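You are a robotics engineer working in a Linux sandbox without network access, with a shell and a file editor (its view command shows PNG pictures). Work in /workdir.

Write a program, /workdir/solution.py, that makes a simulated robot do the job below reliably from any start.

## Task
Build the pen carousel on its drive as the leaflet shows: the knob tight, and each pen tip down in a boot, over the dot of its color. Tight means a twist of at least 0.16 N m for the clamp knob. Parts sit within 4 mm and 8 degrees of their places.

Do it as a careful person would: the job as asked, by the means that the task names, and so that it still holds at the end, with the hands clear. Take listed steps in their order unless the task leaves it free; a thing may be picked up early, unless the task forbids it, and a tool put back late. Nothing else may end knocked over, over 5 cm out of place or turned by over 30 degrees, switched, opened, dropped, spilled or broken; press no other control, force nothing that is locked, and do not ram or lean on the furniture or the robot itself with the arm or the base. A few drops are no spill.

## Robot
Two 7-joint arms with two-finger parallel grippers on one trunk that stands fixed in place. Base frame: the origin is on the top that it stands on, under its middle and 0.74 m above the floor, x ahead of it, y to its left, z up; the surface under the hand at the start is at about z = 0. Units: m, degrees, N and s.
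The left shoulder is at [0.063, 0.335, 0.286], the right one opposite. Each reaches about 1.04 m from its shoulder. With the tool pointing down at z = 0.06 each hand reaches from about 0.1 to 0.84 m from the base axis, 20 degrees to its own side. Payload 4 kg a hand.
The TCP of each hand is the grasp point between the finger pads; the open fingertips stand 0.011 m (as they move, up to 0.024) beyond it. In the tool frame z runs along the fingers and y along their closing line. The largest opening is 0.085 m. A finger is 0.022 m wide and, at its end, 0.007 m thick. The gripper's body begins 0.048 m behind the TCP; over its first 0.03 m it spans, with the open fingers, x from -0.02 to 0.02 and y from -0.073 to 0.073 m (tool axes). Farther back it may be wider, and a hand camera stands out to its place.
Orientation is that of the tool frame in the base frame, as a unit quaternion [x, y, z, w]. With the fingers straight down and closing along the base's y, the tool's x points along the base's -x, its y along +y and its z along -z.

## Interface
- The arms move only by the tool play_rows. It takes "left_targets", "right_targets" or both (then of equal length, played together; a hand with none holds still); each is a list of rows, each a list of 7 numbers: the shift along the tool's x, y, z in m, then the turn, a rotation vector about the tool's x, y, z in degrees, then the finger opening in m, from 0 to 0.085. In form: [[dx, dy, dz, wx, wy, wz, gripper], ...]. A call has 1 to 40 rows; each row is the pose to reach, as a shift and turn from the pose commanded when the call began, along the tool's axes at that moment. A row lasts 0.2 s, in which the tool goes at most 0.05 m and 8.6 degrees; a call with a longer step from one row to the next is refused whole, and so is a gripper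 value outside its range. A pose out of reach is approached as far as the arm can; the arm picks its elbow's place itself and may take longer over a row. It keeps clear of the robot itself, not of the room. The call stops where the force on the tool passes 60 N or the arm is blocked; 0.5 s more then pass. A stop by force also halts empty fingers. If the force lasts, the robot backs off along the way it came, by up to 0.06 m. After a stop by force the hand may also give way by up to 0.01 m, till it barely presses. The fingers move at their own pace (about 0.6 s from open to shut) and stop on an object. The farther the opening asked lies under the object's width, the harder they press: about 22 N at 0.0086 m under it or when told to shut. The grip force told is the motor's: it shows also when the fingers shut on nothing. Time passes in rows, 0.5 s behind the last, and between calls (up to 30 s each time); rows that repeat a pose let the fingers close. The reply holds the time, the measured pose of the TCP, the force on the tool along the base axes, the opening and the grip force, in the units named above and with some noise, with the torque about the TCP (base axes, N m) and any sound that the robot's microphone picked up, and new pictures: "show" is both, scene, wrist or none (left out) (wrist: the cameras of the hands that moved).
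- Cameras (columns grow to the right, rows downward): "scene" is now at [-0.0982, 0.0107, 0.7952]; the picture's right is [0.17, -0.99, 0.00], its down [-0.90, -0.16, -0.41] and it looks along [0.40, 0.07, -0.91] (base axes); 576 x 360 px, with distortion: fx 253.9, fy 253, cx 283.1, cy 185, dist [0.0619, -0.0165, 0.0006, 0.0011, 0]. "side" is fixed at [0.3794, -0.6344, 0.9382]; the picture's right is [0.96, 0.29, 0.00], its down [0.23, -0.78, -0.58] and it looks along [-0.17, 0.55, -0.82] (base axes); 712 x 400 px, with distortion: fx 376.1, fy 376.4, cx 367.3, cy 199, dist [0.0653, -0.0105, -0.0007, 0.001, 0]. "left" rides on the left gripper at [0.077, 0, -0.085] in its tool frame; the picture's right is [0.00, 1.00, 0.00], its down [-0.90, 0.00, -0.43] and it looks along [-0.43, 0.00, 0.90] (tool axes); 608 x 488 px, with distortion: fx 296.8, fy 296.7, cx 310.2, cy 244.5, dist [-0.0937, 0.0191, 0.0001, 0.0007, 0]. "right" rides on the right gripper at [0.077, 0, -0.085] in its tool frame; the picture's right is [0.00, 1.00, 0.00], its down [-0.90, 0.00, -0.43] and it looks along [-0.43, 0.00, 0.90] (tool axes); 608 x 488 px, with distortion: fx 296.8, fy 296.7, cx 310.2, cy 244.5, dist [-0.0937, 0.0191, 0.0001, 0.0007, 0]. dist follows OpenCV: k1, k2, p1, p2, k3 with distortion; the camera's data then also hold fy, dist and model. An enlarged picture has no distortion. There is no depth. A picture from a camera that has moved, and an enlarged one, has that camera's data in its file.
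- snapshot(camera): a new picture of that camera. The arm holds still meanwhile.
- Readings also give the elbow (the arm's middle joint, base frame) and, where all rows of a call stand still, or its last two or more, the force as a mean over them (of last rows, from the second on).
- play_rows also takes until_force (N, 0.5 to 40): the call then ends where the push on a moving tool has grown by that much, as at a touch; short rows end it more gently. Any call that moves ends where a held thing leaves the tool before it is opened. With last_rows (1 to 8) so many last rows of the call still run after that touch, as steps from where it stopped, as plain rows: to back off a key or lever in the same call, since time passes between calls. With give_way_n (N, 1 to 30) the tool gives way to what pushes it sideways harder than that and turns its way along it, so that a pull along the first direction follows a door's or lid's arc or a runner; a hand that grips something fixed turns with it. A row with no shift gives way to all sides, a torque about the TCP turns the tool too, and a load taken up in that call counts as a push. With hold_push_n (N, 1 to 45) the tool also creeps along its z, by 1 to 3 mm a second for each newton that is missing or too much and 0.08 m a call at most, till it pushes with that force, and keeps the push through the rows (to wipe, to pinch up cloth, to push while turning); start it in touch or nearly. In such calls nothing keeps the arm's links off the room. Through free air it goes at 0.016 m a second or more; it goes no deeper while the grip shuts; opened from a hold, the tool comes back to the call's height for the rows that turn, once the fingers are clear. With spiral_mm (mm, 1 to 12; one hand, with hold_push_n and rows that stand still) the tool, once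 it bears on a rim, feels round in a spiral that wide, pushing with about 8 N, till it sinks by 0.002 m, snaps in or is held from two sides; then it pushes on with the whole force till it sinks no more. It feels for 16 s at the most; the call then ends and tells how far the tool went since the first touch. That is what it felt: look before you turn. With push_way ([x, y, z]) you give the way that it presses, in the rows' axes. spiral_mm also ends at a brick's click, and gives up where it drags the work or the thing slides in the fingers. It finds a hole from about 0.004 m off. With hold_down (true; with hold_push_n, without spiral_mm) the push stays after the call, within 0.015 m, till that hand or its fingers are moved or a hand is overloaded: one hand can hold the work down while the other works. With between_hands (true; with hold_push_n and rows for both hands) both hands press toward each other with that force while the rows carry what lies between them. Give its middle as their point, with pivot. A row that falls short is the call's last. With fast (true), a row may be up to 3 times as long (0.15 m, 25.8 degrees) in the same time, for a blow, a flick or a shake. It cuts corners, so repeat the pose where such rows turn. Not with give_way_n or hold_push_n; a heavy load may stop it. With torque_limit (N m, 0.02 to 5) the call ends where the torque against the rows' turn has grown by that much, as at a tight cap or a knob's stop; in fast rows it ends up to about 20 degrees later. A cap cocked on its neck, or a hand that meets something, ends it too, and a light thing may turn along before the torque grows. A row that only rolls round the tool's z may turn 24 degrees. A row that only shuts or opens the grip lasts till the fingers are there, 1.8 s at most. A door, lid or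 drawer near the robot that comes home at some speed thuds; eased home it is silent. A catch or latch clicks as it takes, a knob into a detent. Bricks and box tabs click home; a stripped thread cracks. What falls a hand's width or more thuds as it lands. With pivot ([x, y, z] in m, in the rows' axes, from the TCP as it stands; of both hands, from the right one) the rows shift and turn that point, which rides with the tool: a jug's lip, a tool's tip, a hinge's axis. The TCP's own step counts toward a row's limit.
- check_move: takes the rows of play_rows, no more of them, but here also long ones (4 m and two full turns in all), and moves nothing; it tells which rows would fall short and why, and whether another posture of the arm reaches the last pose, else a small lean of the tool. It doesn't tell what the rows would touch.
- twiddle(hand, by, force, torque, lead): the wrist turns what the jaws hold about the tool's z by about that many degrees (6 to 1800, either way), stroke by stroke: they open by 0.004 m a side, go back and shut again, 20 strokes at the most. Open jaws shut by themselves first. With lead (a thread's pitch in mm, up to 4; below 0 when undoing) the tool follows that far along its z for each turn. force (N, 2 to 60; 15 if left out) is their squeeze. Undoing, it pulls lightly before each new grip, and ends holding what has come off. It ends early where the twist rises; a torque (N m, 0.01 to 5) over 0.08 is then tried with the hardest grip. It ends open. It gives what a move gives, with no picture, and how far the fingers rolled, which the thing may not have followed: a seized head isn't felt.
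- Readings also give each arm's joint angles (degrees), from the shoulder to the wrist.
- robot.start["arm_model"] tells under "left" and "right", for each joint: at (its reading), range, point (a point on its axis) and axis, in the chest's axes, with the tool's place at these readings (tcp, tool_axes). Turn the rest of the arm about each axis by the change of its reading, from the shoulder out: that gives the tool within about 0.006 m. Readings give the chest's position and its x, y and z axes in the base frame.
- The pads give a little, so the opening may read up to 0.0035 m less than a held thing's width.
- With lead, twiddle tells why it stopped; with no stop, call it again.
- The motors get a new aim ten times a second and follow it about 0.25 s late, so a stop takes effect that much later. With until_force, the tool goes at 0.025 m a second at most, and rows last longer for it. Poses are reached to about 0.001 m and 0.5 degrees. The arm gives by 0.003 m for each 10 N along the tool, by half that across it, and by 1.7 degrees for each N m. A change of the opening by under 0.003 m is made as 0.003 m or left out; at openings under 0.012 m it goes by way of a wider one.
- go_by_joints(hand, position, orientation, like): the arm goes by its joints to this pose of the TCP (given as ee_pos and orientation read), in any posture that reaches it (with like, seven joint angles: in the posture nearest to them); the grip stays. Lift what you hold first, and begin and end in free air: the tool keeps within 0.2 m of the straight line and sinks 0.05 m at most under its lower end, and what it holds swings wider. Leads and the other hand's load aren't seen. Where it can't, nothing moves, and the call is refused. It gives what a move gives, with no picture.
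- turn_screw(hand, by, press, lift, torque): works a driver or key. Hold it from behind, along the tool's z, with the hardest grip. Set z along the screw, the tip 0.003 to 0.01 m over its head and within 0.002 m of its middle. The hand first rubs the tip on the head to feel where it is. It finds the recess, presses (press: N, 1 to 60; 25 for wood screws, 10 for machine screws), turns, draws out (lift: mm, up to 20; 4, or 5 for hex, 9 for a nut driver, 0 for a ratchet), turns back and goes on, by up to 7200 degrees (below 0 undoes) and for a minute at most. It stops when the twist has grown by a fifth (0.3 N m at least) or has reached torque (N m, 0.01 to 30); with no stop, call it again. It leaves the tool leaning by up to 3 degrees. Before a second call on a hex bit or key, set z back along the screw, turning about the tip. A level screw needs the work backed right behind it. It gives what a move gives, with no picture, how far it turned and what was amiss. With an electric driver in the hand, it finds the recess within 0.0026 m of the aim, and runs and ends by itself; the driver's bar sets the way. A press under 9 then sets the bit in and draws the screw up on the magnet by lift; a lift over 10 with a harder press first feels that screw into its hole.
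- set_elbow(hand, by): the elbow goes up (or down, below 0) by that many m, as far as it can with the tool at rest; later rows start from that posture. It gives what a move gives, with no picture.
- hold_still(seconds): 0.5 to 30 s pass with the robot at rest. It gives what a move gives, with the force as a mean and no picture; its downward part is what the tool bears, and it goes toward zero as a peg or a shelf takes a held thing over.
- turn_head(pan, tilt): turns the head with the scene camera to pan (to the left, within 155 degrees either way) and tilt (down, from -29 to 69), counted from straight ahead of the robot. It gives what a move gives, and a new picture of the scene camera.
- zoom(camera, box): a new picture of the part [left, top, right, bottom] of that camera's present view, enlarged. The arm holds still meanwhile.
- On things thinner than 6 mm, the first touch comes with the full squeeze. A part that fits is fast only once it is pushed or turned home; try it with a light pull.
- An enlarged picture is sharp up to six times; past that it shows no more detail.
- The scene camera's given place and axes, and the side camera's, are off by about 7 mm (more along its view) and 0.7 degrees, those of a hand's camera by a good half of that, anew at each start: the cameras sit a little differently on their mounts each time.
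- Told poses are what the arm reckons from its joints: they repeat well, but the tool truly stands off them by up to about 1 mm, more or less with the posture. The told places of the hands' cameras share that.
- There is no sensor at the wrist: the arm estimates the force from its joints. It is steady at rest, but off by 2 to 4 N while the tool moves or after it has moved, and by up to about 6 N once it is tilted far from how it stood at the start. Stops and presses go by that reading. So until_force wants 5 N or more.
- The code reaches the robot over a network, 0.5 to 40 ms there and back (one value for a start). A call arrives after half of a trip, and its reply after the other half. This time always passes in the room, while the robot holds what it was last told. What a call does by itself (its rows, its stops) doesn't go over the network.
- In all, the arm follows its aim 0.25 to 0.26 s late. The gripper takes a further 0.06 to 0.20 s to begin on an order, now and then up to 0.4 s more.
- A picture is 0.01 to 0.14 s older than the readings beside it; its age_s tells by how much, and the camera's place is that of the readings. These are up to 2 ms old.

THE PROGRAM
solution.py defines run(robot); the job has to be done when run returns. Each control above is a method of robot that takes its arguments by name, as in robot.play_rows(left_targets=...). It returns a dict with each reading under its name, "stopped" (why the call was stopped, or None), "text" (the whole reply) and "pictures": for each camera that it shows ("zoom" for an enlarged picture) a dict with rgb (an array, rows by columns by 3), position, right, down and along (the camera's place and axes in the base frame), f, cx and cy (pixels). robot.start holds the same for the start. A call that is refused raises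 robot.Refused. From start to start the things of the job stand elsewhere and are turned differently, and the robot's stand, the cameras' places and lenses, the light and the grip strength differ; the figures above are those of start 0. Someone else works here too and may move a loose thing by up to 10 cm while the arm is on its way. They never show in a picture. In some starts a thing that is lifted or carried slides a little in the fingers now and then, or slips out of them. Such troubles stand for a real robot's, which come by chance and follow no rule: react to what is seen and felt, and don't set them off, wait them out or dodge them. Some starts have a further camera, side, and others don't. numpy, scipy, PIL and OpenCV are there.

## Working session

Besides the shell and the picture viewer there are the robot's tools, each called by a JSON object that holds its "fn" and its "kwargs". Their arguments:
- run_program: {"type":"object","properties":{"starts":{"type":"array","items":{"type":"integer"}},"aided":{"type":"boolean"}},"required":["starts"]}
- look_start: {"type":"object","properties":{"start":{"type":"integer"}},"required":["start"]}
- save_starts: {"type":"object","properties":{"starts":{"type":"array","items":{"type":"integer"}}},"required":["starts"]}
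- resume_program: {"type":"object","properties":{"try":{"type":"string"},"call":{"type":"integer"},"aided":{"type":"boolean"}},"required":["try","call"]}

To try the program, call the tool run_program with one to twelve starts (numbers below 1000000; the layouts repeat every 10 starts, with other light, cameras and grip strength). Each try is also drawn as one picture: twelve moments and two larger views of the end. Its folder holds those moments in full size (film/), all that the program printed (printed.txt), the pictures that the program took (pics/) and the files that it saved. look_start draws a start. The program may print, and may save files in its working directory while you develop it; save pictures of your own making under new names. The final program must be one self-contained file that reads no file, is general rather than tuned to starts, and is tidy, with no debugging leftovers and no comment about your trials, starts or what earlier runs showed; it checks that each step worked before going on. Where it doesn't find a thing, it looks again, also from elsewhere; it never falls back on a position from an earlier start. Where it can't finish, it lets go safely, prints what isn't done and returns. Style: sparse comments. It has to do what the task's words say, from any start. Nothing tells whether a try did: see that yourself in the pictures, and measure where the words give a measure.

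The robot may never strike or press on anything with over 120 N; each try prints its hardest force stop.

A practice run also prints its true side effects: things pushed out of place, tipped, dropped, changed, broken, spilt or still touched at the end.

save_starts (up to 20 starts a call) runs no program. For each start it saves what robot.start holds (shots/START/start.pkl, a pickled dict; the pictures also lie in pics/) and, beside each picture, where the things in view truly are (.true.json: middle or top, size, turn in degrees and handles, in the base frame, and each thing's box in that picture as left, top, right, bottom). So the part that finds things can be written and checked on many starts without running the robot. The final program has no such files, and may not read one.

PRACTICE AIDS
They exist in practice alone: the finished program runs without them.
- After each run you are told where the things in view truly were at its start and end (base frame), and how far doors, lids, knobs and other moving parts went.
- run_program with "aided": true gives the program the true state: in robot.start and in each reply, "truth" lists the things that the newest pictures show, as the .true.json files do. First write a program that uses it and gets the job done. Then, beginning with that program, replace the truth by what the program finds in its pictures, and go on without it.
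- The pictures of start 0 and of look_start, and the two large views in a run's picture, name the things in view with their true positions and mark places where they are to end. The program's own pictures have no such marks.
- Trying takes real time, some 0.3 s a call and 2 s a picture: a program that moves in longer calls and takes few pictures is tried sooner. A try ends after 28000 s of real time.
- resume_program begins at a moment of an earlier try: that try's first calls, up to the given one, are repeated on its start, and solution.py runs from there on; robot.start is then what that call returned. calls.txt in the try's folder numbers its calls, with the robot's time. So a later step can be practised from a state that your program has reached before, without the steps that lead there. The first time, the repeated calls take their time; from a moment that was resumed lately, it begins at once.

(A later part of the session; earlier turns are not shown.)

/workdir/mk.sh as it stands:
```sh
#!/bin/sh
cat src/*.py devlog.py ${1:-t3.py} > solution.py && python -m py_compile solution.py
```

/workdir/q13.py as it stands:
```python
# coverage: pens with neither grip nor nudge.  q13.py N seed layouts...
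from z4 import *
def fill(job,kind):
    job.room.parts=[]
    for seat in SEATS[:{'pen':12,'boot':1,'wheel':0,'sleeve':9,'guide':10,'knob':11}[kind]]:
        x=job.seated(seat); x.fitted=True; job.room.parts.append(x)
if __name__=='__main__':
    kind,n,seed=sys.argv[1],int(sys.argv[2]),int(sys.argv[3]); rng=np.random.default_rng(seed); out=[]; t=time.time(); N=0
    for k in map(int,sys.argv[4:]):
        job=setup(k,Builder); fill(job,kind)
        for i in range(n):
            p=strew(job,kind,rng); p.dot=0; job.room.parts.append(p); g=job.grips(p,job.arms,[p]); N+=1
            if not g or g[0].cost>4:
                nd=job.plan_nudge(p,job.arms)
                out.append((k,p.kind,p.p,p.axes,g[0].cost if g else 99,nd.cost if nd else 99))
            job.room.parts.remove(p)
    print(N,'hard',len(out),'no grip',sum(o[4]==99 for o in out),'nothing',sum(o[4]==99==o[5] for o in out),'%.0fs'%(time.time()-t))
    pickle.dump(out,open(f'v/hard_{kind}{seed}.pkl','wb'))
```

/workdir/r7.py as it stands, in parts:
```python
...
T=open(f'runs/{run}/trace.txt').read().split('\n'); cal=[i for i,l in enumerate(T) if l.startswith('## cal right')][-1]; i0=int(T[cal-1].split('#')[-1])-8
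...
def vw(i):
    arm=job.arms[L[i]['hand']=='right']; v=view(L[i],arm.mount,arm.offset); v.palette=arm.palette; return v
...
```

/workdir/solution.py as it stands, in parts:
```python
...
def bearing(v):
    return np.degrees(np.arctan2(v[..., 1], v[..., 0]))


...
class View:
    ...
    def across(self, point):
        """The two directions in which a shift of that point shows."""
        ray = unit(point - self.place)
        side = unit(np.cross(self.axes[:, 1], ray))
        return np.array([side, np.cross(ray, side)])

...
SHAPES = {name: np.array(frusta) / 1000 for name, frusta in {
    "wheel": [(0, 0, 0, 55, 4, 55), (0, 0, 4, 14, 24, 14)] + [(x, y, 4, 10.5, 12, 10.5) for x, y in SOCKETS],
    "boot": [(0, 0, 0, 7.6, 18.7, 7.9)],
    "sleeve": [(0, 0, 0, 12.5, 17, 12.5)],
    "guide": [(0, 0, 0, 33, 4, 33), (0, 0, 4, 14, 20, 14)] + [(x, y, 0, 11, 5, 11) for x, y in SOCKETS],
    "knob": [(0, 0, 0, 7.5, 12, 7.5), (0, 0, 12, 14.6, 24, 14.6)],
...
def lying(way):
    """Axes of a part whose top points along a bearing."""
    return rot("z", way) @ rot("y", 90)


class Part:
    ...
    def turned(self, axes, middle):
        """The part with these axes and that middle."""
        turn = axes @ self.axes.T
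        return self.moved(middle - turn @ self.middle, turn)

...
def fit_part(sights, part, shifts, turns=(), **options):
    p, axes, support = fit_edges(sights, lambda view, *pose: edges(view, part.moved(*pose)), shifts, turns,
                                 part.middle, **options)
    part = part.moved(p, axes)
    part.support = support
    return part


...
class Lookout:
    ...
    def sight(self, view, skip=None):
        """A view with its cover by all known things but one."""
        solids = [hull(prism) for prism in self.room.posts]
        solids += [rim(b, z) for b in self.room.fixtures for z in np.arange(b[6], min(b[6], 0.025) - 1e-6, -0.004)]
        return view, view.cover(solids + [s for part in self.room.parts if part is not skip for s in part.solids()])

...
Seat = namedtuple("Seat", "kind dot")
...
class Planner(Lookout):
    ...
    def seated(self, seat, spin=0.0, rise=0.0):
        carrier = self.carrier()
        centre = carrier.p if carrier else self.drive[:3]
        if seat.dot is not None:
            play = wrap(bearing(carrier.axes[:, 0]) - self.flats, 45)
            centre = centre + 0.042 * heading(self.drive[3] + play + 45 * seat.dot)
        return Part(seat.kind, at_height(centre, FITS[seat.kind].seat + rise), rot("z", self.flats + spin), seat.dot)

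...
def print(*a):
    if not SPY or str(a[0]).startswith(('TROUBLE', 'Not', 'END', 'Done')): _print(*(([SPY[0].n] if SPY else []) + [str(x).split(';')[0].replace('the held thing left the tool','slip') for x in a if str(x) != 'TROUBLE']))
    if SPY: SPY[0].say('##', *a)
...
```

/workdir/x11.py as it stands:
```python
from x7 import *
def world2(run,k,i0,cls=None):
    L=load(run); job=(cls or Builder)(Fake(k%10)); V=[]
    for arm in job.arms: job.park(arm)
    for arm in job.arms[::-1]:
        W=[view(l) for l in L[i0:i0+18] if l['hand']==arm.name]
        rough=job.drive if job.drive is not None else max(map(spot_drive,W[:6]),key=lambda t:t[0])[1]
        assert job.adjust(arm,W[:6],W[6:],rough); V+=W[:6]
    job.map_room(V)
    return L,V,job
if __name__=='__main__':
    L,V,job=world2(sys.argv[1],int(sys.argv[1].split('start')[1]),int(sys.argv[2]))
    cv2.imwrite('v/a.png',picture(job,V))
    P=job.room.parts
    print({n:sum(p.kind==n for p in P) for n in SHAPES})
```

```bash
cd /workdir && cat src/h_job.py
```

```text
# The pens of the leaflet's last two steps, as their dots' colours relative to the mat.
PEN_STEPS = [
    {"orange": (2.9, 0.93, 0.14), "purple": (0.8, 0.21, 1.66), "blue": (0.11, 0.5, 2.0), "green": (0.17, 1.16, 0.4)},
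    {"yellow": (3.3, 2.6, 0.48), "brown": (0.74, 0.3, 0.14), "red": (2.1, 0.24, 0.22), "black": (0.17, 0.2, 0.24)}]
KNOB_DOWN, KNOB_TORQUE, TIGHT = 0.09, 0.3, 0.2


class Builder(Planner):
    def __init__(self, robot):
        super().__init__(robot)
        self.steps = [[Seat("wheel", None)], [Seat("boot", dot) for dot in range(8)]]
        self.steps += [[Seat(kind, None)] for kind in ("sleeve", "guide", "knob")]
        self.names, self.lost, self.tight = {}, [], False

    def add_pen_steps(self):
        names = [name for step in PEN_STEPS for name in step]
        colours = [colour for step in PEN_STEPS for colour in step.values()]
        dots = linear_sum_assignment([mismatch(colour, self.busy.palette.dots) for colour in colours])[1]
        pens = [Seat("pen", int(dot)) for dot in dots]
        self.names = {seat: name + " pen" for seat, name in zip(pens, names)}
        self.steps += [pens[:4], pens[4:]]

    def name(self, thing):
        return self.names.get((thing.kind, thing.dot), thing.kind)

    def empty(self, seats):
        filled = [(part.kind, part.dot) for part in self.room.parts if part.fitted]
        return [seat for seat in seats if seat not in filled]

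    def matching(self, seat):
        return [part for part in self.loose()
                if part.kind == seat.kind and (part.kind != "pen" or part.dot == seat.dot)]

    def sits(self, part, seat):
        seated = self.seated(seat)
        off = part.along(part.height) - seated.along(part.height)
        return math.hypot(*off[:2]) < 0.003 and abs(off[2]) < 0.002 and part.axes[2, 2] > 0.992

    def lose(self, part):
        self.room.parts.remove(part)
        self.lost.append((part.kind, part.dot, part.middle))

    def choose(self, seats):
        """A plan, and its seat if any: for what has fallen onto the drive, the handiest part, or one in its way."""
        seats = seats[:1] if seats[0].kind == "boot" else seats
        pairs = [(part, seat) for seat in seats for part in self.matching(seat)]
        strays = [part for part in self.loose() if apart(part.middle, self.drive) < 0.07]
        if strays:
            pairs = [(part, dict(pairs).get(part) if len(strays) == 1 else None) for part in strays]
        if not pairs:
            self.lost.append((*seats[0], self.drive[:3]))
            raise Trouble("the %s isn't in sight" % self.name(seats[0]))
        plans = []
        for part, seat in sorted(pairs, key=lambda pair: -pair[0].p[1] * self.busy.side):
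            plan = self.plan_for(part, seat, self.arms)
            plans += [(plan, seat)] if plan else []
            if plan and plan.cost < 2.5:
                break
        if not plans:
            return self.plan_room(pairs[0][0], seats[0].kind if strays else None), None
        plan, seat = min(plans, key=lambda pair: pair[0].cost)
        for other in self.loose() if plan.cost > 7.5 else []:
            easier = 0 < apart(other.middle, plan.part.middle) < 0.03 and self.plan_for(other, None, self.arms)
            if easier and easier.cost < plan.cost - 4.5:
                return easier, None
        return plan, seat

    def plan_room(self, stuck, kind):
        """A plan to take away a neighbour of a part, loose or of that kind."""
        for part in sorted(self.room.parts, key=lambda part: apart(part.middle, stuck.middle)):
            if 0 < apart(part.middle, stuck.middle) < 0.07 and (not part.fitted or part.kind == kind):
                plan = self.plan_for(part, None, self.arms)
                if plan:
                    return plan
        self.lose(stuck)
        self.dead_ends += 1
        raise Trouble("the fingers have no room at the " + self.name(stuck))

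    def come_near(self, plan):
        """Goes to where the grip begins; gives the view from there, after one from above if that one is flat."""
        arm, middle, views = plan.arm, plan.part.middle, []
        back, radius = -BACK_OFF * plan.axes[:, 2], 0.07 if plan.part.large else 0.05
        self.use(arm)
        if unit(plan.p + back + plan.axes @ LENS - middle)[2] < 0.7:
            frames = tool_axes(bearing(plan.axes[:, 0]) + np.arange(-90, 91, 30), -15)
            views += [arm.look(middle, radius)] if arm.go_to(middle - 0.14 * frames[..., 2], frames) else []
        arm.reach(plan, back, plan.q[0])
        return views + [arm.look(middle, radius)]

    def approach(self, plan, seat):
        """Goes near the part and looks at it; gives the plan for the part as it lies now."""
        part = plan.part
        for attempt in range(5):
            arm, views = plan.arm, self.come_near(plan)
            if not self.track(views, part):
                self.lose(part)
                raise Trouble("the %s isn't where it was" % self.name(part))
            if part.kind == "pen" and not part.fitted:
                part.unlike = unlike_dots([self.sight(views[0], part)], part)
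                if trade_dots(self.loose_pens()):
                    raise Trouble("a pen has another colour than it seemed")
            for other in self.loose():
                if other is not part and apart(other.middle, part.middle) < 0.04:
                    self.track(views, other)
            plan = self.plan_for(part, seat, [arm]) or self.plan_for(part, seat, [arm.other])
            if not plan:
                break
            if plan.arm is arm and np.abs(plan.q[0] - arm.q).max() < 12:
                return plan
            if plan.arm is arm and attempt > 1:
                arm.reach(plan, -BACK_OFF * plan.axes[:, 2], plan.q[0])
                return plan
        raise Trouble("there is no good grip on the " + self.name(part))

    def descend(self, plan):
        """Goes to a plan's pose from straight above it."""
        arm = plan.arm
        arm.move(plan.p + 0.035 * UP, plan.axes, opening=plan.opening)
        if arm.stopped or arm.lower(plan.p) > 0.0025 or apart(arm.p, plan.p) > 0.003:
            arm.shun(plan)
            raise Trouble("the fingers didn't get down to the " + self.name(plan.part))

    def nudge(self, plan):
        arm, pen, before = plan.arm, plan.part, plan.part.middle
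        print("nudge", pen.dot, arm.name, "cost %.1f" % plan.cost, pen.middle, plan.width, plan.stroke, plan.p, round(math.degrees(math.asin(plan.axes[2, 0]))))  # DEV
        arm.grip(0)
        self.descend(plan)
        rolling = np.linalg.norm(plan.stroke) > 1.9 * plan.width
        start = plan.p - 0.002 * rolling * UP
        arm.move(start)
        arm.move(start + plan.stroke, step=0.003, until_force=15)
        pen.p += (0.8 if rolling else 1) * plan.width * unit(plan.stroke)
        arm.move(arm.aim[0] + 0.035 * UP, step=0.012)
        arm.move(plan.p - BACK_OFF * plan.axes[:, 2], opening=0.03)
        if not self.track([arm.look(pen.middle, 0.05)], pen):
            self.lose(pen)
        elif apart(pen.middle, before) < 0.002:
            arm.shun(plan)

    def way_out(self, part):
        """The level shift that draws a part out from under the rack."""
        rack, points = self.room.rack, np.vstack(part.solids())
        if not rack or part.middle[2] > RACK_TOP or outside(rack, points).min() > 0:
            return np.zeros(3)
        centre, way = at_height(rack, 0), heading(rack[2] + 90)
        way = way * np.sign((part.middle - centre) @ way)
        return way * min(RACK_HALF[1] + 0.004 - ((points - centre) @ way).min(), 0.05)

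    def take(self, plan):
        arm, part = plan.arm, plan.part
        print("take", part.kind, part.dot, arm.name, "cost %.1f" % plan.cost, part.middle, plan.width, plan.opening, round(math.degrees(math.asin(plan.axes[2, 0]))))  # DEV
        self.descend(plan)
        arm.grip(max(plan.width - 0.008, 0))
        if arm.stopped or arm.squeeze < 2 or not arm.opening + 0.0015 < arm.width < plan.width + 0.006:
            arm.shun(plan)
            raise Trouble("the fingers didn't get the " + self.name(part))
        self.room.parts.remove(part)
        arm.load = part.within(arm.p, arm.axes)
        arm.load.fitted = False
        if abs(arm.load.axes[1, 2]) < 0.5:
            arm.load.p[1] -= arm.load.along(FITS[part.kind].hold)[1]
        out = self.way_out(part)
        for shift, step in [(out + 0.002 * UP, 0.008)] * bool(out.any()) + [(out + CARRY * UP, 0.015)]:
            arm.move(plan.p + shift, step=step)
            arm.check_load()

    def look_at_load(self, arm):
        """Corrects how the load sits in the fingers; False if it has slid too far to tell."""
        part = arm.load.moved(arm.p, arm.axes)
        if part.kind == "boot":
            part.shape = part.shape * [1, 1, 1, 0.88, 1, 0.88]
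        view = arm.look(part.middle, 0.06 if part.large else 0.035)
        sights, closing = [(view, view.cover())], arm.axes[:, 1]
        if part.kind == "pen":
            found = fit_held_pen(sights, part, closing)
            steady = found.support > 0.5
        else:
            across, spin = np.cross(closing, unit(part.middle - view.place)), [part.axes[:, 2]] * part.large
            found = fit_part(sights, part, [closing, across], spin)
            tipped = fit_part(sights, found, [closing, across], [closing] + spin,
                              reaches=(0.002, 0.001, 0.0007, 0.0005))
            slid = (found.middle - part.middle) @ across
            steady = found.support > 0.3 and abs(slid) < 0.0015 and tipped.axes[:, 2] @ part.axes[:, 2] > 0.992
            found.p -= slid * across
        print("   load", part.kind, arm.axes.T @ (found.middle - part.middle) * 1000, "%.2f" % found.support, Rotation.from_matrix(part.axes @ found.axes.T).as_rotvec(degrees=True) @ arm.axes, steady)  # DEV
        if steady:
            found.shape = arm.load.shape
            arm.load = found.within(arm.p, arm.axes)
        return steady

    def look_at_carrier(self, arm):
        """Corrects the pose of the wheel or guide, which have some play on the spindle."""
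        carrier = self.carrier()
        if carrier:
            view = arm.look(carrier.middle, 0.065)
            centred = Part(carrier.kind, at_height(self.drive, carrier.p[2]), carrier.axes)
            found = fit_part([self.sight(view, carrier)], centred, view.across(carrier.middle), [UP],
                             reaches=(0.0025, 0.001, 0.0007))
            play = wrap(bearing(found.axes[:, 0]) - self.flats, 45)
            print("   carrier", (found.p - centred.p) * 1000, "%.1f %.2f" % (play, found.support))  # DEV
            if found.support > 0.5 and apart(found.p, self.drive) < 0.0025 and abs(play) < 4:
                carrier.p, carrier.axes = at_height(found.p, carrier.p[2]), found.axes

    def deliver(self, arm, seat, width):
        """Puts the load into its seat; False if it doesn't go in as it is held."""
        plan, misses = self.placing(arm, arm.load, seat, width, arm.q), 0
        for attempt in range(5):
            if not plan or misses > 1:
                break
            if attempt == 0 or np.abs(plan.q[2] - arm.q).max() > 12:
                arm.reach(plan, (HOVER - plan.part.p[2]) * UP, plan.q[2])
            if not self.look_at_load(arm):
                break
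            self.look_at_carrier(arm)
            plan = self.placing(arm, arm.load, seat, width, arm.q)
            if not plan or np.abs(plan.q[2] - arm.q).max() > 12:
                continue
            above = plan.p + (HOVER - plan.part.p[2]) * UP
            arm.move(above, plan.axes)
            arm.check_load()
            rise = plan.part.p[2] - FITS[seat.kind].seat
            fall = rise + arm.lower(plan.p)
            if seat.kind == "boot" and FITS["boot"].fall <= fall < 0.01 and arm.squeeze > 2:
                print("   feel", "%.1f" % (fall * 1000), (arm.p - plan.p) * 1000)  # DEV
                fall = rise + arm.feel_in(plan.p)
            print("   seat", seat, "fall %.1f" % (fall * 1000), "cost %.1f" % plan.cost, (arm.p - plan.p) * 1000)  # DEV
            if arm.squeeze < 2:
                raise Trouble("the %s slipped out" % self.name(seat))
            if fall < FITS[seat.kind].fall:
                self.release(plan)
                self.confirm(arm, plan.part)
                return True
            misses += 1
            arm.move(above, step=0.015)
            arm.check_load()
        return False

    def release(self, plan):
        arm = plan.arm
        arm.grip(plan.opening)
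        arm.load = None
        self.room.parts.append(plan.part)
        arm.move(arm.aim[0] + 0.035 * UP, step=0.015)
        arm.move(plan.p - BACK_OFF * plan.axes[:, 2])

    def confirm(self, arm, part):
        """Counts a part that was just let go as fitted, if it shows in its seat."""
        part.p[2] = FITS[part.kind].seat
        view = arm.look(part.middle, 0.07 if part.large else 0.035)
        found = fit_part([self.sight(view, part)], part, view.across(part.middle), [UP] * part.large,
                         reaches=(0.003, 0.0015, 0.0007))
        print("   confirm", part.kind, (found.middle - part.middle) * 1000, round(found.support, 2))  # DEV
        if found.support < 0.55 or np.linalg.norm(found.middle - part.middle) > 0.002:
            self.lose(part)
            raise Trouble("the %s doesn't seem to sit right" % self.name(part))
        part.p, part.axes, part.fitted = at_height(found.p, part.p[2]), found.axes, True

    def review(self, kind):
        """Looks at the carousel from all sides; False if a part of that kind doesn't sit in its own seat."""
        views, good = self.circle(at_height(self.drive, 0.05)), True
        parts = [part for part in self.room.parts if part.kind == kind and part.fitted]
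        for part in parts:
            sights = [self.sight(view, part) for view in views]
            found, part.unlike = fit_part(sights, part, np.eye(3)), unlike_dots(sights, part)
            print("   review", kind, part.dot, (found.middle - self.seated(Seat(kind, part.dot)).middle) * 1000, round(found.support, 2))  # DEV
            upside_down = kind == "pen" and wrong_way(sights, found)
            print("   nib %.2f" % pointedness(sights, found)) if kind == "pen" else 0  # DEV
            if found.support < 0.5 or upside_down or not self.sits(found, Seat(kind, part.dot)):
                self.lose(part)
                good = False
        return good and not (kind == "pen" and trade_dots(parts))

    def set_down(self, arm, seat):
        plan = self.laying(arm, arm.load, seat, arm.width)
        if not plan:
            raise Trouble("there is no free spot for the " + self.name(arm.load))
        print("lay", plan.part.middle, "cost %.1f" % plan.cost)  # DEV
        arm.reach(plan, CARRY * UP, plan.q[2])
        arm.lower(plan.p)
        self.release(plan)
        self.laid[seat] += 1
        plan.part.p[2] -= np.vstack(plan.part.solids())[:, 2].min()

    def tighten(self):
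        """Screws the knob down, with the arm whose elbow has room to swing."""
        arm, knob = self.arms[1], next(part for part in self.room.parts if part.kind == "knob")
        self.use(arm)
        p = knob.along(0.011 + fingertip(0.03))
        arm.grip(0.042)
        if not arm.go_to(p + 0.04 * UP, tool_axes(bearing(p - arm.shoulder) + np.array([30, 60]))):
            raise Trouble("the knob is out of reach")
        if arm.lower(p) > 0.002:
            raise Trouble("the fingers met something at the knob")
        stops = 0
        for _ in range(8):
            stops += arm.twist(KNOB_TORQUE) > TIGHT
            if stops == 2:
                break
        arm.move(arm.p + 0.05 * UP, opening=0.042)
        knob.p[2] = KNOB_DOWN
        found = fit_part([self.sight(view, knob) for view in self.circle(at_height(self.drive, 0.08))], knob, np.eye(3))
        print("   knob", found.p, round(found.support, 2), stops)  # DEV
        self.tight = stops == 2 and found.support > 0.45 and abs(found.p[2] - KNOB_DOWN) < 0.002
        if not self.tight:
            knob.p[2] = (KNOB_DOWN + FITS["knob"].seat) / 2
            raise Trouble("the knob isn't down and tight")

    def free_hand(self):
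        """After a setback: lifts the hand clear, and puts down what it still holds."""
        arm = self.busy
        if arm.load is None or arm.squeeze < 2 or arm.width < 0.001:
            if arm.load is not None:
                self.lost.append((arm.load.kind, arm.load.dot, arm.load.moved(arm.p, arm.axes).middle))
            arm.load = None
            if arm.squeeze > 1 or arm.opening < 0.012:
                arm.grip(arm.width + 0.006)
        if arm.p[2] < 0.15:
            arm.move(at_height(arm.p, 0.16), step=0.02)
        if arm.load is not None:
            arm.check_load()
            self.set_down(arm, None)

    def advance(self, step):
        """One try to get on with a step; True once it is done and checked."""
        while self.lost:
            self.find(*self.lost[0])
            del self.lost[0]
        for seat in self.empty(step):
            for part in self.matching(seat):
                if self.sits(part, seat):
                    part.fitted, part.dot = True, seat.dot
        if self.empty(step):
            plan, seat = self.choose(self.empty(step))
            plan = self.approach(plan, seat)
            if plan.stroke is not None:
                self.nudge(plan)
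                return False
            self.take(plan)
            if not (seat and self.deliver(plan.arm, seat, plan.width)):
                self.set_down(plan.arm, seat)
            return False
        if step[0].kind == "knob":
            self.tighten()
        return len(step) == 1 or self.review(step[0].kind)

    def carry_out(self, step):
        trouble = None
        for _ in range(14 + 6 * len(step)):
            if trouble and self.dead_ends > 7:
                break
            try:
                if trouble:
                    self.free_hand()
                trouble = None
                if self.advance(step):
                    return
            except Exception as setback:
                print("TROUBLE", setback if isinstance(setback, Trouble) else __import__("traceback").format_exc()[-600:].replace(";", ","))  # DEV
                trouble = setback
        raise trouble or Trouble("the %s doesn't go in" % step[0].kind)

    def build(self):
        for arm in self.arms:
            self.park(arm)
        self.survey()
        self.add_pen_steps()
        for step in self.steps:
            lacking = [seat for i, seat in enumerate(step) if len(self.matching(seat)) <= i * (seat.kind == "boot")]
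            self.lost += [(*seat, self.drive[:3]) for seat in lacking]
        for step in self.steps[:-1] + [self.steps[-2] + self.steps[-1]]:
            self.carry_out(step)

    def withdraw(self):
        """Puts down what is still held, and takes the hand away."""
        for _ in range(3):
            with contextlib.suppress(Trouble):
                self.free_hand()
                self.park(self.busy)
                return
        arm = self.busy
        if arm.load is not None:
            arm.lower(at_height(arm.p, 0.02))
            arm.grip(arm.width + 0.01)
            arm.move(arm.p + 0.12 * UP)

    def undone(self):
        """What is still to do, in words."""
        left = ["fit the " + self.name(seat) for step in self.steps for seat in self.empty(step)]
        left += ["tighten the knob"] * (not self.tight) + ["fit the pens"] * (not self.names)
        return ", ".join(task + " (%d times)" % count * (count > 1) for task, count in Counter(left).items())


def run(robot):
    job = Builder(robot)
    try:
        job.build()
        print("Done: the carousel is built and the knob is tight.")
    except Exception as trouble:
        print("Not done (%s). Left to do: %s." % (trouble, job.undone() or "a last check"))
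    job.withdraw()
```

```bash
cd /workdir && cat t12.py && cat r3.py && cat tr.sh && ls runs | tail -12
```

```text
final_run = run
def post_spot(job,arm,rng,goal):
    r=job.room; load=arm.load; tilts=np.arange(-60,61); rise=(tool_axes(0,tilts)@load.axes[:,2])[:,2]; pen=load.kind=='pen'
    tilt=tilts[(np.abs(rise)+np.abs(tilts)/300).argmin() if pen else rise.argmax()]; hand=hand_balls(arm.width+.006); f0=tool_axes(0,tilt); own=bearing(f0@load.axes[:,2])
    height=max(0.0007-(np.vstack(load.solids())@f0[2]).min(),(1.25*hand[:,3]-hand[:,:3]@f0[2]).max())
    for n in range(600):
        k=rng.integers(3); c0=at_height([job.arms[0].shoulder,job.arms[1].shoulder,np.zeros(3)][k],0); b=rng.uniform(-70,70); R=(.044,.044,.05)[k]
        gap=rng.uniform(.012,.04) if pen else rng.uniform(.002,.008+n*2e-5); c=c0+(R+gap+load.radius)*heading(b)
        f=tool_axes([b+rng.choice([-90,90])+rng.uniform(-15,15)-own if pen else rng.uniform(0,360)],tilt)
        p=(c-f@load.middle)*[1,1,0]+height*UP; laid=load.moved(p[0],f[0])
        if r.gaps(laid.balls()).min()<.0005 or any(apart(c,q.middle)<.07 for q in r.parts): continue
        cost,q=job.rate(arm,p,f,arm.width+.006,CARRY)
        if cost[0]<4.5 and (not pen or job.plan_stroke(laid,laid,-heading(b),gap-.004,job.arms)):
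            goal[:]=c0,R; return Plan(cost[0],arm,laid,p[0],f[0],q[0],arm.width,arm.width+.006)
def run(robot):
    global standing_holds
    robot = Spy(robot); job=Builder(robot); rng=np.random.default_rng(int(robot.start['pictures']['scene']['rgb'].sum())); usual=standing_holds
    try:
        for arm in job.arms: job.park(arm)
        job.survey(); job.add_pen_steps(); r=job.room
        P=lambda k:[p for p in r.parts if p.kind==k]
        standing_holds=lambda part:[h for h in usual(part) if h[1][2,0]>.7 or h[1][2,0]<-.7]
        for part in P('pen')[:3]+P('boot')[:2]+P('sleeve')+P('knob'):
            goal=[]
            try:
                job.free_hand(); job.lost.clear(); plan=job.plan_for(part,None,job.arms)
                if not plan or plan.cost>4.5 or plan.stroke is not None or part not in r.parts: continue
                job.laying=lambda arm,*a:post_spot(job,arm,rng,goal) or Builder.laying(job,arm,*a)
                plan=job.approach(plan,None); job.take(plan); job.set_down(plan.arm,None); part=r.parts[-1]; del job.laying
                if goal and part.kind=='pen':
                    c0,R=goal
                    def push(pen,arms):
                        way=unit(np.cross(pen.axes[:,2],UP)); way*=np.sign(way@(c0-pen.middle))
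                        return job.plan_stroke(pen,pen,way,max(apart(pen.middle,c0)-R-.0082-.004,.002),arms)
                    job.plan_nudge=push; plan=job.approach(push(part,job.arms),None); del job.plan_nudge
                    if plan.stroke is not None: job.nudge(plan)
                if goal: print('END staged',part.kind,part.dot,'gap %.0f'%(1000*(apart(part.middle,goal[0])-goal[1]-part.radius)),part.middle[:2].round(2))
            except Exception as e:
                print('scramble',e); job.__dict__.pop('laying',0); job.__dict__.pop('plan_nudge',0)
        standing_holds=usual; job.withdraw(); robot.start.update({k:v for k,v in robot.last.items() if k!='pictures'})
        final_run(robot)
    finally: dump()
# coverage near the robot's posts: r3.py kind n seed
from q13 import *
import multiprocessing as mp
def near_post(job,kind,rng):
    while True:
        c0=[job.arms[0].shoulder,job.arms[1].shoulder,np.zeros(3)][rng.integers(3)]; b=rng.uniform(-110,110); way=rng.uniform(0,360); gap=rng.uniform(.001,.02)
        mk=lambda c:Part('pen',c+.0082*UP-.0275*heading(way),lying(way),0) if kind=='pen' else Part(kind,c,rot('z',way))
        r=.045
        while np.linalg.norm(np.vstack(mk(at_height(c0,0)+r*heading(b)).solids())[:,:2]-c0[:2],axis=1).min()<(.0445 if c0.any() else .05)+gap: r+=.001
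        p=mk(at_height(c0,0)+r*heading(b)); pts=np.vstack(p.solids())
        if min(outside(x,pts).min() for x in job.room.fixtures)>.003 and pts[:,0].min()>-.01 and -.47<p.middle[1]<.41: return p,gap
def one(a):
    kind,n,seed,k=a; rng=np.random.default_rng(seed*100+k); job=setup(k,Builder); fill(job,kind); out=[]
    for i in range(n):
        p,gap=near_post(job,kind,rng); job.room.parts.append(p); g=job.grips(p,job.arms,[p]); nd=None
        if not g: nd=job.plan_nudge(p,job.arms)
        out.append((k,p.kind,p.p,p.axes,g[0].cost if g else 99,nd.cost if nd else 99)); job.room.parts.remove(p)
    return out
if __name__=='__main__':
  for kind in sys.argv[1].split(','):
    n,seed=int(sys.argv[2]),int(sys.argv[3]); t=time.time()
    with mp.Pool(2) as P: out=sum(P.map(one,[(kind,n,seed,k) for k in (0,3,5,8)]),[])
    print(kind,len(out),'no grip',sum(o[4]==99 for o in out),'nothing',sum(o[4]==99==o[5] for o in out),'%.0fs'%(time.time()-t))
    pickle.dump(out,open(f'v/post_{kind}.pkl','wb'))
#!/bin/bash
# tr.sh RUN from to : trace lines of these calls
awk -v a=$2 -v b=$3 '/^[0-9]+ /{n=$1} n>=a && n<=b' runs/$1/trace.txt | sed -e 's/; the commanded pose is now the measured one//' -e "s/{'until_force': 10}/UF/" -e 's/  */ /g' | cut -c1-${4:-230}
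036_start141
036_start142
036_start143
037_start20
038_start20
038_start21
038_start23
038_start25
038_start27
038_start28
039_start20
040_start20
```

```bash
cd /workdir && for s in 20 21 23 25 27 28; do echo "== $s"; d=runs/038_start$s; ls $d | tr '\n' ' '; echo; grep -E "TROUBLE|Not done|Done|staged|stage" $d/printed.txt | cut -c1-150 | sort | uniq -c | sort -rn | head -8; done
```

```text
== 20
calls.txt film film.png log.pkl pics printed.txt solution.py trace.txt 
      1 89 END staged pen 2 gap 4 [0.1  0.29]
      1 633 Not done (the fingers didn't get down to the boot). Left to do: fit the boot, fit the sleeve, fit the guide, fit the knob, fit the orange pen, fit
      1 63 END staged pen 7 gap 10 [0.12 0.35]
      1 171 END staged knob None gap 8 [ 0.09 -0.27]
      1 130 END staged boot None gap 3 [ 0.04 -0.05]
      1 115 END staged boot None gap 8 [0.05 0.04]
== 21
calls.txt film film.png log.pkl pics printed.txt solution.py trace.txt 
      1 687 Done: the carousel is built and the knob is tight.
      1 165 END staged knob None gap 6 [ 0.07 -0.02]
== 23
calls.txt film film.png log.pkl pics printed.txt solution.py trace.txt 
      1 788 Not done (the knob isn't where it was). Left to do: fit the knob, fit the orange pen, fit the purple pen, fit the blue pen, fit the green pen, fit
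      1 168 END staged knob None gap 5 [0.11 0.29]
      1 153 END staged sleeve None gap 7 [0.06 0.04]
== 25
calls.txt film film.png log.pkl pics printed.txt solution.py trace.txt 
      1 694 Not done (the fingers didn't get down to the boot). Left to do: fit the boot, fit the sleeve, fit the guide, fit the knob, fit the orange pen, fit
      1 102 END staged boot None gap 6 [0.03 0.06]
== 27
calls.txt film film.png log.pkl pics printed.txt solution.py trace.txt 
      1 93 END staged boot None gap 8 [ 0.07 -0.  ]
      1 696 Not done (stopped in row 3 (left hand): slip
      1 151 END staged knob None gap 4 [0.09 0.27]
      1 133 END staged sleeve None gap 7 [ 0.1  -0.28]
== 28
calls.txt film film.png log.pkl pics printed.txt solution.py trace.txt 
      1 663 Done: the carousel is built and the knob is tight.
      1 101 END staged boot None gap 8 [ 0.06 -0.02]
```

```bash
cd /workdir && for s in 20 23 25 27; do echo "== $s"; d=runs/038_start$s; grep -vE "^[0-9]* *(   )?(review|nib|colour|carrier|cal )" $d/trace.txt | grep -vE "^[0-9]+ +(play_rows|go_by_joints|zoom|twiddle)" | tail -n 400 | cut -c1-130 | grep -E "TROUBLE|take|locate|hunt|track knob|confirm knob|lay" | tail -22; done; head -c 600 runs/038_start20/trace.txt
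```

```text
== 20
## TROUBLE the fingers didn't get down to the boot
608 play l 1201+1.7 [ 0.0505 -0.0565  0.1606] q [ 50  58 -49  79   7  89 128] F [0.8, 2.0, 0.0] w 0.028 0.1 (6, [72.0, -0.1, -71.7
## take boot None left cost 51.4 [ 0.0399 -0.0463  0.0093] 0.016 0.028 45
611 play l 1205+1.5 [ 0.0506 -0.0562  0.0629] q [ 52  67 -46  81  12  80 130] F [-0.7, -0.4, 1.4] w 0.028 0.1 (2, [24.4, 0.0, 59.9
612 play l 1206+1.1 [ 0.0509 -0.0564  0.0569] q [ 52  68 -46  80  13  80 130] F [1.7, 0.1, 0.2] w 0.028 0.1 (8, [-24.7, 0.0, 24.7,
## TROUBLE the fingers didn't get down to the boot
613 play l 1208+1.8 [ 0.0512 -0.0566  0.1612] q [ 50  58 -49  79   7  90 128] F [1.2, 0.3, -0.2] w 0.028 0.0 (6, [73.0, -0.2, -72.
## take boot None left cost 52.3 [ 0.0384 -0.045   0.0093] 0.016 0.028 -30
622 play l 1242+1.4 [ 0.0461 -0.0513  0.067 ] q [ 63  49 -26  94   1  63 -40] F [-0.8, 0.6, 1.0] w 0.028 0.1 (2, [-18.8, 0.0, 55.5
623 play l 1243+0.7 [ 0.0465 -0.0515  0.0664] q [ 63  50 -26  94   1  63 -40] F [-0.5, 0.8, 1.1] w 0.028 0.1 (8, [17.5, 0.0, 30.3,
## TROUBLE the fingers didn't get down to the boot
624 play l 1244+1.5 [ 0.0456 -0.0518  0.1598] q [ 62  40 -28  91  -2  75 -42] F [-1.3, -0.8, 0.5] w 0.028 0.0 (5, [-46.9, 0.2, -81
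## take boot None left cost 54.0 [ 0.0379 -0.0446  0.0093] 0.016 0.028 -45
627 play l 1249+1.5 [ 0.0492 -0.0542  0.0634] q [ 74  56  -3  82 -19  82 -21] F [0.2, -0.4, 0.0] w 0.028 0.0 (2, [-25.2, 0.1, 60.7
628 play l 1250+0.9 [ 0.0486 -0.0545  0.0602] q [ 74  57  -3  82 -19  82 -21] F [0.8, -0.5, 0.7] w 0.028 0.1 (8, [24.7, 0.0, 24.7,
## TROUBLE the fingers didn't get down to the boot
629 play l 1251+1.5 [ 0.0494 -0.0549  0.1604] q [ 73  47  -4  80 -19  92 -25] F [-1.7, -0.6, 0.6] w 0.028 0.0 (5, [-70.6, 0.1, -70
## take boot None left cost 54.3 [ 0.0385 -0.0449  0.0093] 0.016 0.028 -30
632 play l 1255+1.4 [ 0.0457 -0.0515  0.0671] q [ 63  50 -26  94   1  63 -41] F [-1.7, -0.1, -0.1] w 0.028 0.1 (2, [-16.9, -0.3, 5
633 play l 1256+0.7 [ 0.0459 -0.052   0.0662] q [ 63  50 -26  94   1  63 -41] F [0.1, 1.1, 0.7] w 0.028 0.2 (8, [17.5, 0.0, 30.3, 
## TROUBLE the fingers didn't get down to the boot
634 play l 1257+1.5 [ 0.0454 -0.0521  0.1603] q [ 62  40 -28  91  -2  75 -42] F [-0.3, 1.0, 0.3] w 0.028 0.0 (5, [-47.0, 0.2, -81.
== 23
## hunt knob None [0.0154 0.0767 0.01  ] 3
##    locate knob [-0.0546  0.0627  0.114 ] [0. 0. 1.] support 0.00 colour 0.35 open -0.56
## hunt knob None [ 0.0182 -0.0612  0.01  ] 3
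##    locate knob [0.0555 0.0036 0.077 ] [-0.07 -0.31  0.95] support 0.81 colour 0.40 open -1.66
## hunt knob None [0.1136 0.3012 0.01  ] 3
##    locate knob [0.1093 0.301  0.0148] [-0.77  0.63  0.07] support 0.60 colour 0.76 open 0.09
##    track knob [-1.0857  1.4715  0.    ] 0.59 0.63  
## TROUBLE there is no good grip on the knob
729 play r 1467+1.5 [0.1488 0.2686 0.1603] q [ 68  42   1  82 -37  54 -85] F [-1.6, -0.4, -1.4] w 0.0416 0.0 (3, [-29.4, 0.2, -49.
## TROUBLE the fingers have no room at the knob
## hunt knob None [0.0038 0.0717 0.01  ] 3
##    locate knob [ 0.0517 -0.0136  0.0752] [0.76 0.5  0.41] support 0.77 colour 0.39 open -1.09
## hunt knob None [ 0.2778 -0.1062  0.01  ] 3
##    locate knob [ 0.3624 -0.0333  0.0505] [-0.96 -0.01 -0.27] support 0.65 colour 0.35 open -0.07
## hunt knob None [-0.1002 -0.0954  0.01  ] 0
## hunt knob None [ 0.2736 -0.3718  0.01  ] 3
##    locate knob [ 0.2809 -0.2973  0.049 ] [ 0.38 -0.23  0.9 ] support 0.23 colour 0.35 open -1.93
## hunt knob None [0.1094 0.3011 0.01  ] 2
##    locate knob [0.1095 0.3007 0.0156] [-0.82  0.57  0.05] support 0.58 colour 0.77 open 0.06
##    track knob [-0.6102  0.7683  0.    ] 0.60 0.6  
## TROUBLE the knob isn't where it was
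789 play r 1595+1.3 [0.1514 0.2717 0.1599] q [ 68  44   1  78 -36  58 -82] F [-0.3, 0.0, -0.4] w 0.0416 0.1 (3, [-29.2, -0.2, -49.
== 25
## TROUBLE the fingers didn't get down to the boot
667 play r 1330+1.7 [0.0399 0.0688 0.1599] q [ 64  52 -24  76  -9  92 -38] F [1.3, -0.1, -3.5] w 0.0284 0.1 (6, [-72.6, 1.3, -70.0
## take boot None right cost 82.1 [0.0275 0.0561 0.01  ] 0.016 0.028 46
670 play r 1342+1.5 [0.0399 0.0689 0.0638] q [ 54  68 -46  77  12  83 129] F [1.9, -0.3, -2.5] w 0.0284 0.2 (2, [25.0, -0.3, 60.5,
671 play r 1343+0.9 [0.0403 0.069  0.0585] q [ 54  69 -46  77  12  82 129] F [0.8, -0.2, -1.7] w 0.0284 0.0 (7, [-25.2, 0.4, 24.3,
## TROUBLE the fingers didn't get down to the boot
672 play r 1344+1.7 [0.0404 0.0683 0.1603] q [ 53  59 -48  75   7  91 127] F [2.5, 0.8, -3.6] w 0.0284 0.0 (6, [73.0, -1.4, -70.5,
## take boot None right cost 84.7 [0.0273 0.0559 0.01  ] 0.016 0.028 -46
679 play r 1360+1.6 [0.04   0.0686 0.064 ] q [ 64  61 -23  78  -6  82 -35] F [-0.9, -0.5, -1.0] w 0.0284 0.1 (2, [-25.4, 0.2, 60.9
680 play r 1361+0.9 [0.0401 0.0685 0.0586] q [ 64  61 -22  78  -6  82 -35] F [0.9, -1.3, -0.8] w 0.0284 0.0 (7, [25.2, -0.4, 24.3,
## TROUBLE the fingers didn't get down to the boot
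681 play r 1363+1.8 [0.0396 0.0688 0.1608] q [ 64  52 -24  76  -9  92 -38] F [1.4, -1.4, -3.6] w 0.0284 0.0 (6, [-72.8, 1.2, -70.6
## take boot None right cost 85.5 [0.0276 0.0562 0.01  ] 0.016 0.028 46
684 play r 1374+1.4 [0.0402 0.0685 0.0632] q [ 54  68 -46  77  12  83 129] F [1.6, -0.9, -3.2] w 0.0284 0.0 (2, [24.8, -0.4, 60.3,
685 play r 1375+1.0 [0.0402 0.0685 0.0586] q [ 54  69 -46  77  12  82 130] F [0.6, -1.0, -1.2] w 0.0284 0.0 (7, [-25.2, 0.4, 24.3,
## TROUBLE the fingers didn't get down to the boot
686 play r 1377+1.7 [0.0402 0.0693 0.16  ] q [ 53  59 -48  75   7  91 127] F [1.0, -0.4, -3.4] w 0.0284 0.1 (6, [72.9, -1.1, -70.4
## take boot None right cost 88.2 [0.0273 0.0557 0.01  ] 0.016 0.028 -46
693 play r 1393+1.6 [0.0396 0.0682 0.0639] q [ 64  61 -23  78  -6  82 -35] F [0.5, -2.1, -4.3] w 0.0284 0.0 (2, [-25.4, 0.4, 60.9,
694 play r 1394+0.9 [0.0396 0.0684 0.0585] q [ 64  62 -22  78  -6  81 -35] F [0.6, -1.4, -1.4] w 0.0284 0.0 (7, [25.2, -0.4, 24.3,
## TROUBLE the fingers didn't get down to the boot
695 play r 1395+1.8 [0.0399 0.0689 0.1601] q [ 64  52 -24  76  -9  92 -38] F [-0.1, -1.3, -5.0] w 0.0284 0.1 (6, [-72.8, 1.2, -70.
== 27
##    track knob [0.3347 0.0214 0.    ] 0.55 0.55  
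## TROUBLE the knob isn't where it was
## hunt knob None [ 0.2665 -0.0743  0.04  ] 3
##    locate knob [ 0.2666 -0.0742  0.1194] [-0.02  0.01 -1.  ] support 0.57 colour 0.93 open -0.12
##    track knob [0.     0.4331 0.    ] 0.67 0.67  
## take knob None left cost 8.8 [ 0.2666 -0.0738  0.1194] 0.0292 0.0412 45
671 play l 1356+1.5 [ 0.2821 -0.0676  0.1712] q [ 35  43  -1  89 -38  78 136] F [2.8, 0.2, 3.7] w 0.0409 0.1 (2, [24.8, 1.0, 60.3,
672 play l 1358+1.9 [ 0.2828 -0.0676  0.1359] q [ 34  46  -2  90 -39  74 138] F [1.8, -0.2, 3.9] w 0.0409 0.1 (7, [-25.0, -0.6, 24
673 play l 1359+1.1 [ 0.2829 -0.0671  0.136 ] q [ 34  46  -2  90 -39  74 139] F [2.1, 0.3, 4.3] w 0.0279 24.2 (1, [0.0, 0.0, 0.0, 
674 play l 1360+0.8 [ 0.2832 -0.0678  0.1651] q [ 35  43  -1  89 -39  78 137] F [2.1, 0.3, 1.5] w 0.0192 0.2 (5, [49.9, 1.1, -49.1
## TROUBLE stopped in row 3 (left hand): the held thing left the tool; the commanded pose is now the measured one
## hunt knob None [ 0.2267 -0.2126  0.01  ] 3
##    locate knob [ 0.2169 -0.2976  0.0291] [-0.44 -0.26  0.86] support 0.27 colour 0.35 open -0.87
## hunt knob None [ 0.2665 -0.0743  0.04  ] 3
##    locate knob [ 0.2664 -0.074   0.1197] [ 0.01 -0.   -1.  ] support 0.58 colour 0.92 open 0.61
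##    track knob [0.2416 0.0462 0.    ] 0.73 0.73  
## take knob None left cost 8.8 [ 0.2666 -0.074   0.1197] 0.0292 0.0412 -45
693 play l 1402+1.3 [ 0.2772 -0.0621  0.1715] q [ 30  33  -2 110 -54  58 -45] F [2.4, 1.0, 2.4] w 0.0412 0.1 (2, [-24.5, 0.6, 60.0
694 play l 1405+2.1 [ 0.2773 -0.0621  0.1365] q [ 30  37  -3 112 -56  54 -39] F [2.0, 0.3, 3.8] w 0.0412 0.0 (8, [24.6, -0.5, 24.9
695 play l 1406+1.2 [ 0.277  -0.0617  0.1366] q [ 30  37  -3 111 -56  54 -40] F [0.3, 0.9, 4.3] w 0.0285 24.6 (1, [0.0, 0.0, 0.0, 
696 play l 1406+0.7 [ 0.2781 -0.0616  0.1653] q [ 30  33  -3 110 -54  57 -44] F [1.6, 0.6, 1.4] w 0.0195 0.0 (5, [-49.2, 1.0, -49.
## TROUBLE stopped in row 3 (left hand): the held thing left the tool; the commanded pose is now the measured one
1 go_b l 6+5.7 [0.3449 0.165  0.2994] q [ 34   4   5 104   0  72 -49] F [1.4, 0.2, 1.2] w 0.0851 0.1   
2 go_b l 9+3.2 [0.3597 0.3305 0.3999] q [ 2 -2  2 92  0 90  0] F [2.0, 0.5, -1.4] w 0.0851 0.0   
3 go_b r 15+6.4 [ 0.36   -0.4504  0.3998] q [-13   1   9  88   0  91  23] F [-0.1, 1.2, 0.9] w 0.0851 0.0   
4 go_b r 17+1.3 [ 0.4302 -0.4193  0.339 ] q [-14  10   0  90   0  81  14] F [-0.6, 1.0, 1.1] w 0.0851 0.0   
5 zoom r [124, 0, 484, 290] # 0
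6 go_b r 18+1.5 [ 0.2894 -0.4203  0.34  ] q [-18  -9   3 108   0  80  21] F [0.3, 1.1, -0.6] w 0.0851 0.0   
7 zoom r [124, 0, 484, 290] # 1
8 go_b 
```

```bash
cd /workdir && cat r5.py r7.py; grep -hE "(track|confirm|load) knob|   knob \[" runs/03[16]_*/trace.txt runs/028_*/trace.txt | cut -c1-110 | sort -k2,2 -s | awk '{print}' | head -130 | awk '{printf "%s\n",$0}' | sed -e 's/## *//' | grep -E "confirm|^knob" 
```

```text
import glob,re,collections,numpy as np
D=collections.defaultdict(list)
for f in sorted(glob.glob('runs/0[23]*/trace.txt')):
    if int(f[5:8])<27: continue
    for l in open(f):
        m=re.match(r'##\s+(track|confirm|load|review|knob) ?(\w+)? ?\S* ?\[[^\]]*\] ([\d.-]+)(?: ([\d.-]+))?',l)
        if m: D[m[1],m[2]].append(float(m[4] if m[1]=='track' else m[3]))
for k,v in sorted(D.items(),key=str): v=np.sort(v); print(k,len(v),'low',v[:12].round(2).tolist(),'10%% %.2f med %.2f'%(np.percentile(v,10),np.median(v)))
from x11 import *
import io,contextlib
run='038_start27'
T=open(f'runs/{run}/trace.txt').read().split('\n'); cal=[i for i,l in enumerate(T) if l.startswith('## cal right')][-1]; i0=int(T[cal-1].split('#')[-1])-8
with contextlib.redirect_stdout(io.StringIO()): L,V,job=world2(run,27,i0)
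job.room.parts=[]
for seat in [Seat('wheel',None)]+[Seat('boot',d) for d in range(8)]+[Seat(k,None) for k in ('sleeve','guide')]:
    x=job.seated(seat); x.fitted=True; job.room.parts.append(x)
def vw(i):
    arm=job.arms[L[i]['hand']=='right']; v=view(L[i],arm.mount,arm.offset); v.palette=arm.palette; return v
if __name__=='__main__':
    ims=[]; knob=job.seated(Seat('knob',None))
    for idx,part in (((115,116,117),knob),((113,),knob),((110,),Part('knob',[0,0,0],np.eye(3)).turned(lying(bearing(np.array([-.51,-.86]))),np.array([.3846,.0799,.0159]))),((100,101,102),Part('knob',[.0862,.2734,0],np.eye(3)))):
        S=[job.sight(vw(i)) for i in idx]; f=fit_part(S,part,np.eye(3),part.axes.T[:2]); print(idx,f.p,f.axes[:,2],f.support)
        for v,_ in S:
            im=bgr(v,.5); draw(im,v,f); c=v.pixel(f.middle).astype(int); ims.append(cv2.resize(cv2.getRectSubPix(im,(220,220),tuple(c.tolist())),(380,380)))
    mont(ims,'v/a.png',4)
confirm knob [ 0.6441  0.1056 -0.2374] 0.97
confirm knob [ 1.2745 -0.1515 -0.9524] 0.91
confirm knob [-0.3896  0.9114 -0.3894] 0.98
confirm knob [ 0.5548  0.2428 -0.2304] 0.96
confirm knob [ 0.5721 -0.2568 -0.8119] 0.94
confirm knob [ 0.3856  0.3594 -0.2073] 0.91
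confirm knob [ 0.6219 -0.5519 -1.0215] 0.89
confirm knob [-0.0218 -0.8021 -0.3067] 0.99
confirm knob [ 0.6143 -0.4546 -0.9833] 0.94
confirm knob [-0.0239  0.5265 -0.2077] 0.94
confirm knob [ 0.5567 -0.6017 -1.007 ] 0.91
confirm knob [ 0.9155 -0.2529 -0.371 ] 0.91
confirm knob [ 1.0221  0.2255 -0.4146] 0.94
confirm knob [ 0.5541 -0.3215 -0.2148] 0.95
confirm knob [ 0.5618 -0.0628 -0.1967] 0.95
confirm knob [ 0.6488 -0.4745 -0.488 ] 0.89
confirm knob [ 0.6482 -0.088  -0.2394] 0.9
confirm knob [ 0.557  -0.8338 -0.3076] 0.95
confirm knob [ 0.8484 -0.1948 -0.3323] 0.96
confirm knob [ 0.5054  0.1173 -0.1915] 0.94
confirm knob [ 0.6747 -0.3627 -0.9403] 0.92
confirm knob [-0.1316  0.4772 -0.1837] 0.92
confirm knob [ 0.5387 -0.7804 -0.3508] 0.96
confirm knob [ 0.4692  0.4734 -0.2439] 0.98
confirm knob [ 0.3119 -0.0373 -0.114 ] 0.95
confirm knob [ 0.1707 -0.4369 -0.1696] 0.94
confirm knob [ 0.7506  0.1318 -0.3129] 0.96
confirm knob [-0.69    0.0272 -0.2353] 0.94
confirm knob [ 0.2835  0.1625 -0.1261] 0.91
knob [0.3157 0.0248 0.0895] 0.91 2
knob [0.2661 0.0244 0.0897] 0.83 2
knob [ 0.265  -0.0742  0.0902] 0.87 2
knob [ 0.3169 -0.0242  0.09  ] 0.91 2
knob [ 0.3171 -0.0753  0.0899] 0.8 2
knob [ 0.3164 -0.0262  0.09  ] 0.87 2
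knob [ 0.3159 -0.1264  0.09  ] 0.77 2
knob [ 0.2657 -0.0744  0.0896] 0.83 2
knob [ 0.3166 -0.0756  0.0896] 0.84 2
knob [ 0.3158 -0.0262  0.0895] 0.88 2
knob [ 0.3166 -0.1253  0.09  ] 0.78 2
knob [ 0.2653 -0.0752  0.0897] 0.81 2
knob [ 0.3151 -0.0754  0.09  ] 0.9 2
knob [ 0.3153 -0.0252  0.0901] 0.87 2
knob [0.3148 0.0243 0.0899] 0.85 2
knob [0.2646 0.0266 0.0897] 0.71 2
knob [ 0.2659 -0.0756  0.0898] 0.81 2
knob [ 0.3173 -0.0253  0.0905] 0.79 2
knob [0.3144 0.0245 0.0901] 0.85 2
knob [ 0.266  -0.0762  0.0901] 0.76 2
knob [ 0.3161 -0.0739  0.0899] 0.89 2
knob [ 0.3137 -0.0258  0.0901] 0.83 2
knob [ 0.3168 -0.1237  0.09  ] 0.89 2
knob [ 0.2661 -0.0758  0.0899] 0.85 2
knob [ 0.3156 -0.0742  0.0903] 0.89 2
knob [ 0.3161 -0.0244  0.0897] 0.9 2
knob [0.3166 0.0251 0.0895] 0.86 2
knob [ 0.2675 -0.0755  0.0897] 0.89 2
knob [ 0.3173 -0.0246  0.0896] 0.8 2
```

```bash
cd /workdir && ./mk.sh && cat > r8.py <<'E'
from r7 import *
import solution as Sn
sets=[((115,116,117),lambda:job.seated(Seat('knob',None))),((113,),lambda:job.seated(Seat('knob',None))),((100,101,102),lambda:Part('knob',[.0862,.2734,0],np.eye(3))),((110,),lambda:Part('knob',[0,0,0],np.eye(3)).turned(lying(bearing(np.array([-.51,-.86]))),np.array([.3846,.0799,.0159])))]
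SS=[[job.sight(vw(i)) for i in idx] for idx,_ in sets]
for b,h,r,rb in [(12,24,14.6,7.5),(10,24,14.6,7.5),(11,24,14.6,7.5),(10,24,15,7.5),(10,23,14.6,7.5),(10,22,14.6,7.5),(10,24,14.2,7.5),(10,24,14.6,7),(10,24,14.6,8),(9,24,14.6,7.5),(10,25,14.6,7.5),(12,26,14.6,7.5),(13,24,14.6,7.5),(12,23,14.6,7.5)]:
    SHAPES['knob']=np.array([(0,0,0,rb,b,rb),(0,0,b,r,h,r)])/1000
    out=[]
    for S,(idx,mk) in zip(SS,sets):
        part=mk(); f=fit_part(S,part,np.eye(3) if len(S)>1 else S[0][0].across(part.middle),part.axes.T[:2] if len(S)>1 else []); out.append('%.2f z%.1f'%(f.support,f.p[2]*1000))
    print(b,h,r,rb,out)
E
python3 r8.py 2>&1 | tail -16
```

```text
12 24 14.6 7.5 ['0.83 z95.4', '0.83 z94.7', '0.76 z-1.3', '0.75 z15.9']
10 24 14.6 7.5 ['0.75 z95.5', '0.71 z94.8', '0.72 z-0.2', '0.63 z15.9']
11 24 14.6 7.5 ['0.79 z95.5', '0.79 z94.8', '0.77 z-0.6', '0.73 z15.9']
10 24 15 7.5 ['0.63 z95.6', '0.72 z94.8', '0.65 z-0.3', '0.62 z15.9']
10 23 14.6 7.5 ['0.79 z96.3', '0.88 z95.7', '0.76 z0.4', '0.82 z15.8']
10 22 14.6 7.5 ['0.78 z97.3', '0.79 z96.6', '0.75 z0.9', '0.78 z15.7']
10 24 14.2 7.5 ['0.67 z95.6', '0.72 z94.7', '0.71 z-0.4', '0.63 z15.9']
10 24 14.6 7 ['0.76 z95.4', '0.69 z94.8', '0.75 z-0.1', '0.61 z15.9']
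10 24 14.6 8 ['0.72 z95.4', '0.74 z94.8', '0.71 z-0.2', '0.64 z15.9']
9 24 14.6 7.5 ['0.71 z95.5', '0.52 z95.7', '0.71 z0.1', '0.63 z15.9']
10 25 14.6 7.5 ['0.69 z94.3', '0.65 z96.0', '0.72 z-0.9', '0.62 z16.0']
12 26 14.6 7.5 ['0.73 z93.4', '0.58 z95.6', '0.76 z-2.2', '0.60 z16.2']
13 24 14.6 7.5 ['0.76 z95.3', '0.71 z94.7', '0.70 z-1.8', '0.67 z15.9']
12 23 14.6 7.5 ['0.79 z96.2', '0.78 z95.7', '0.68 z-0.6', '0.75 z15.8']
```

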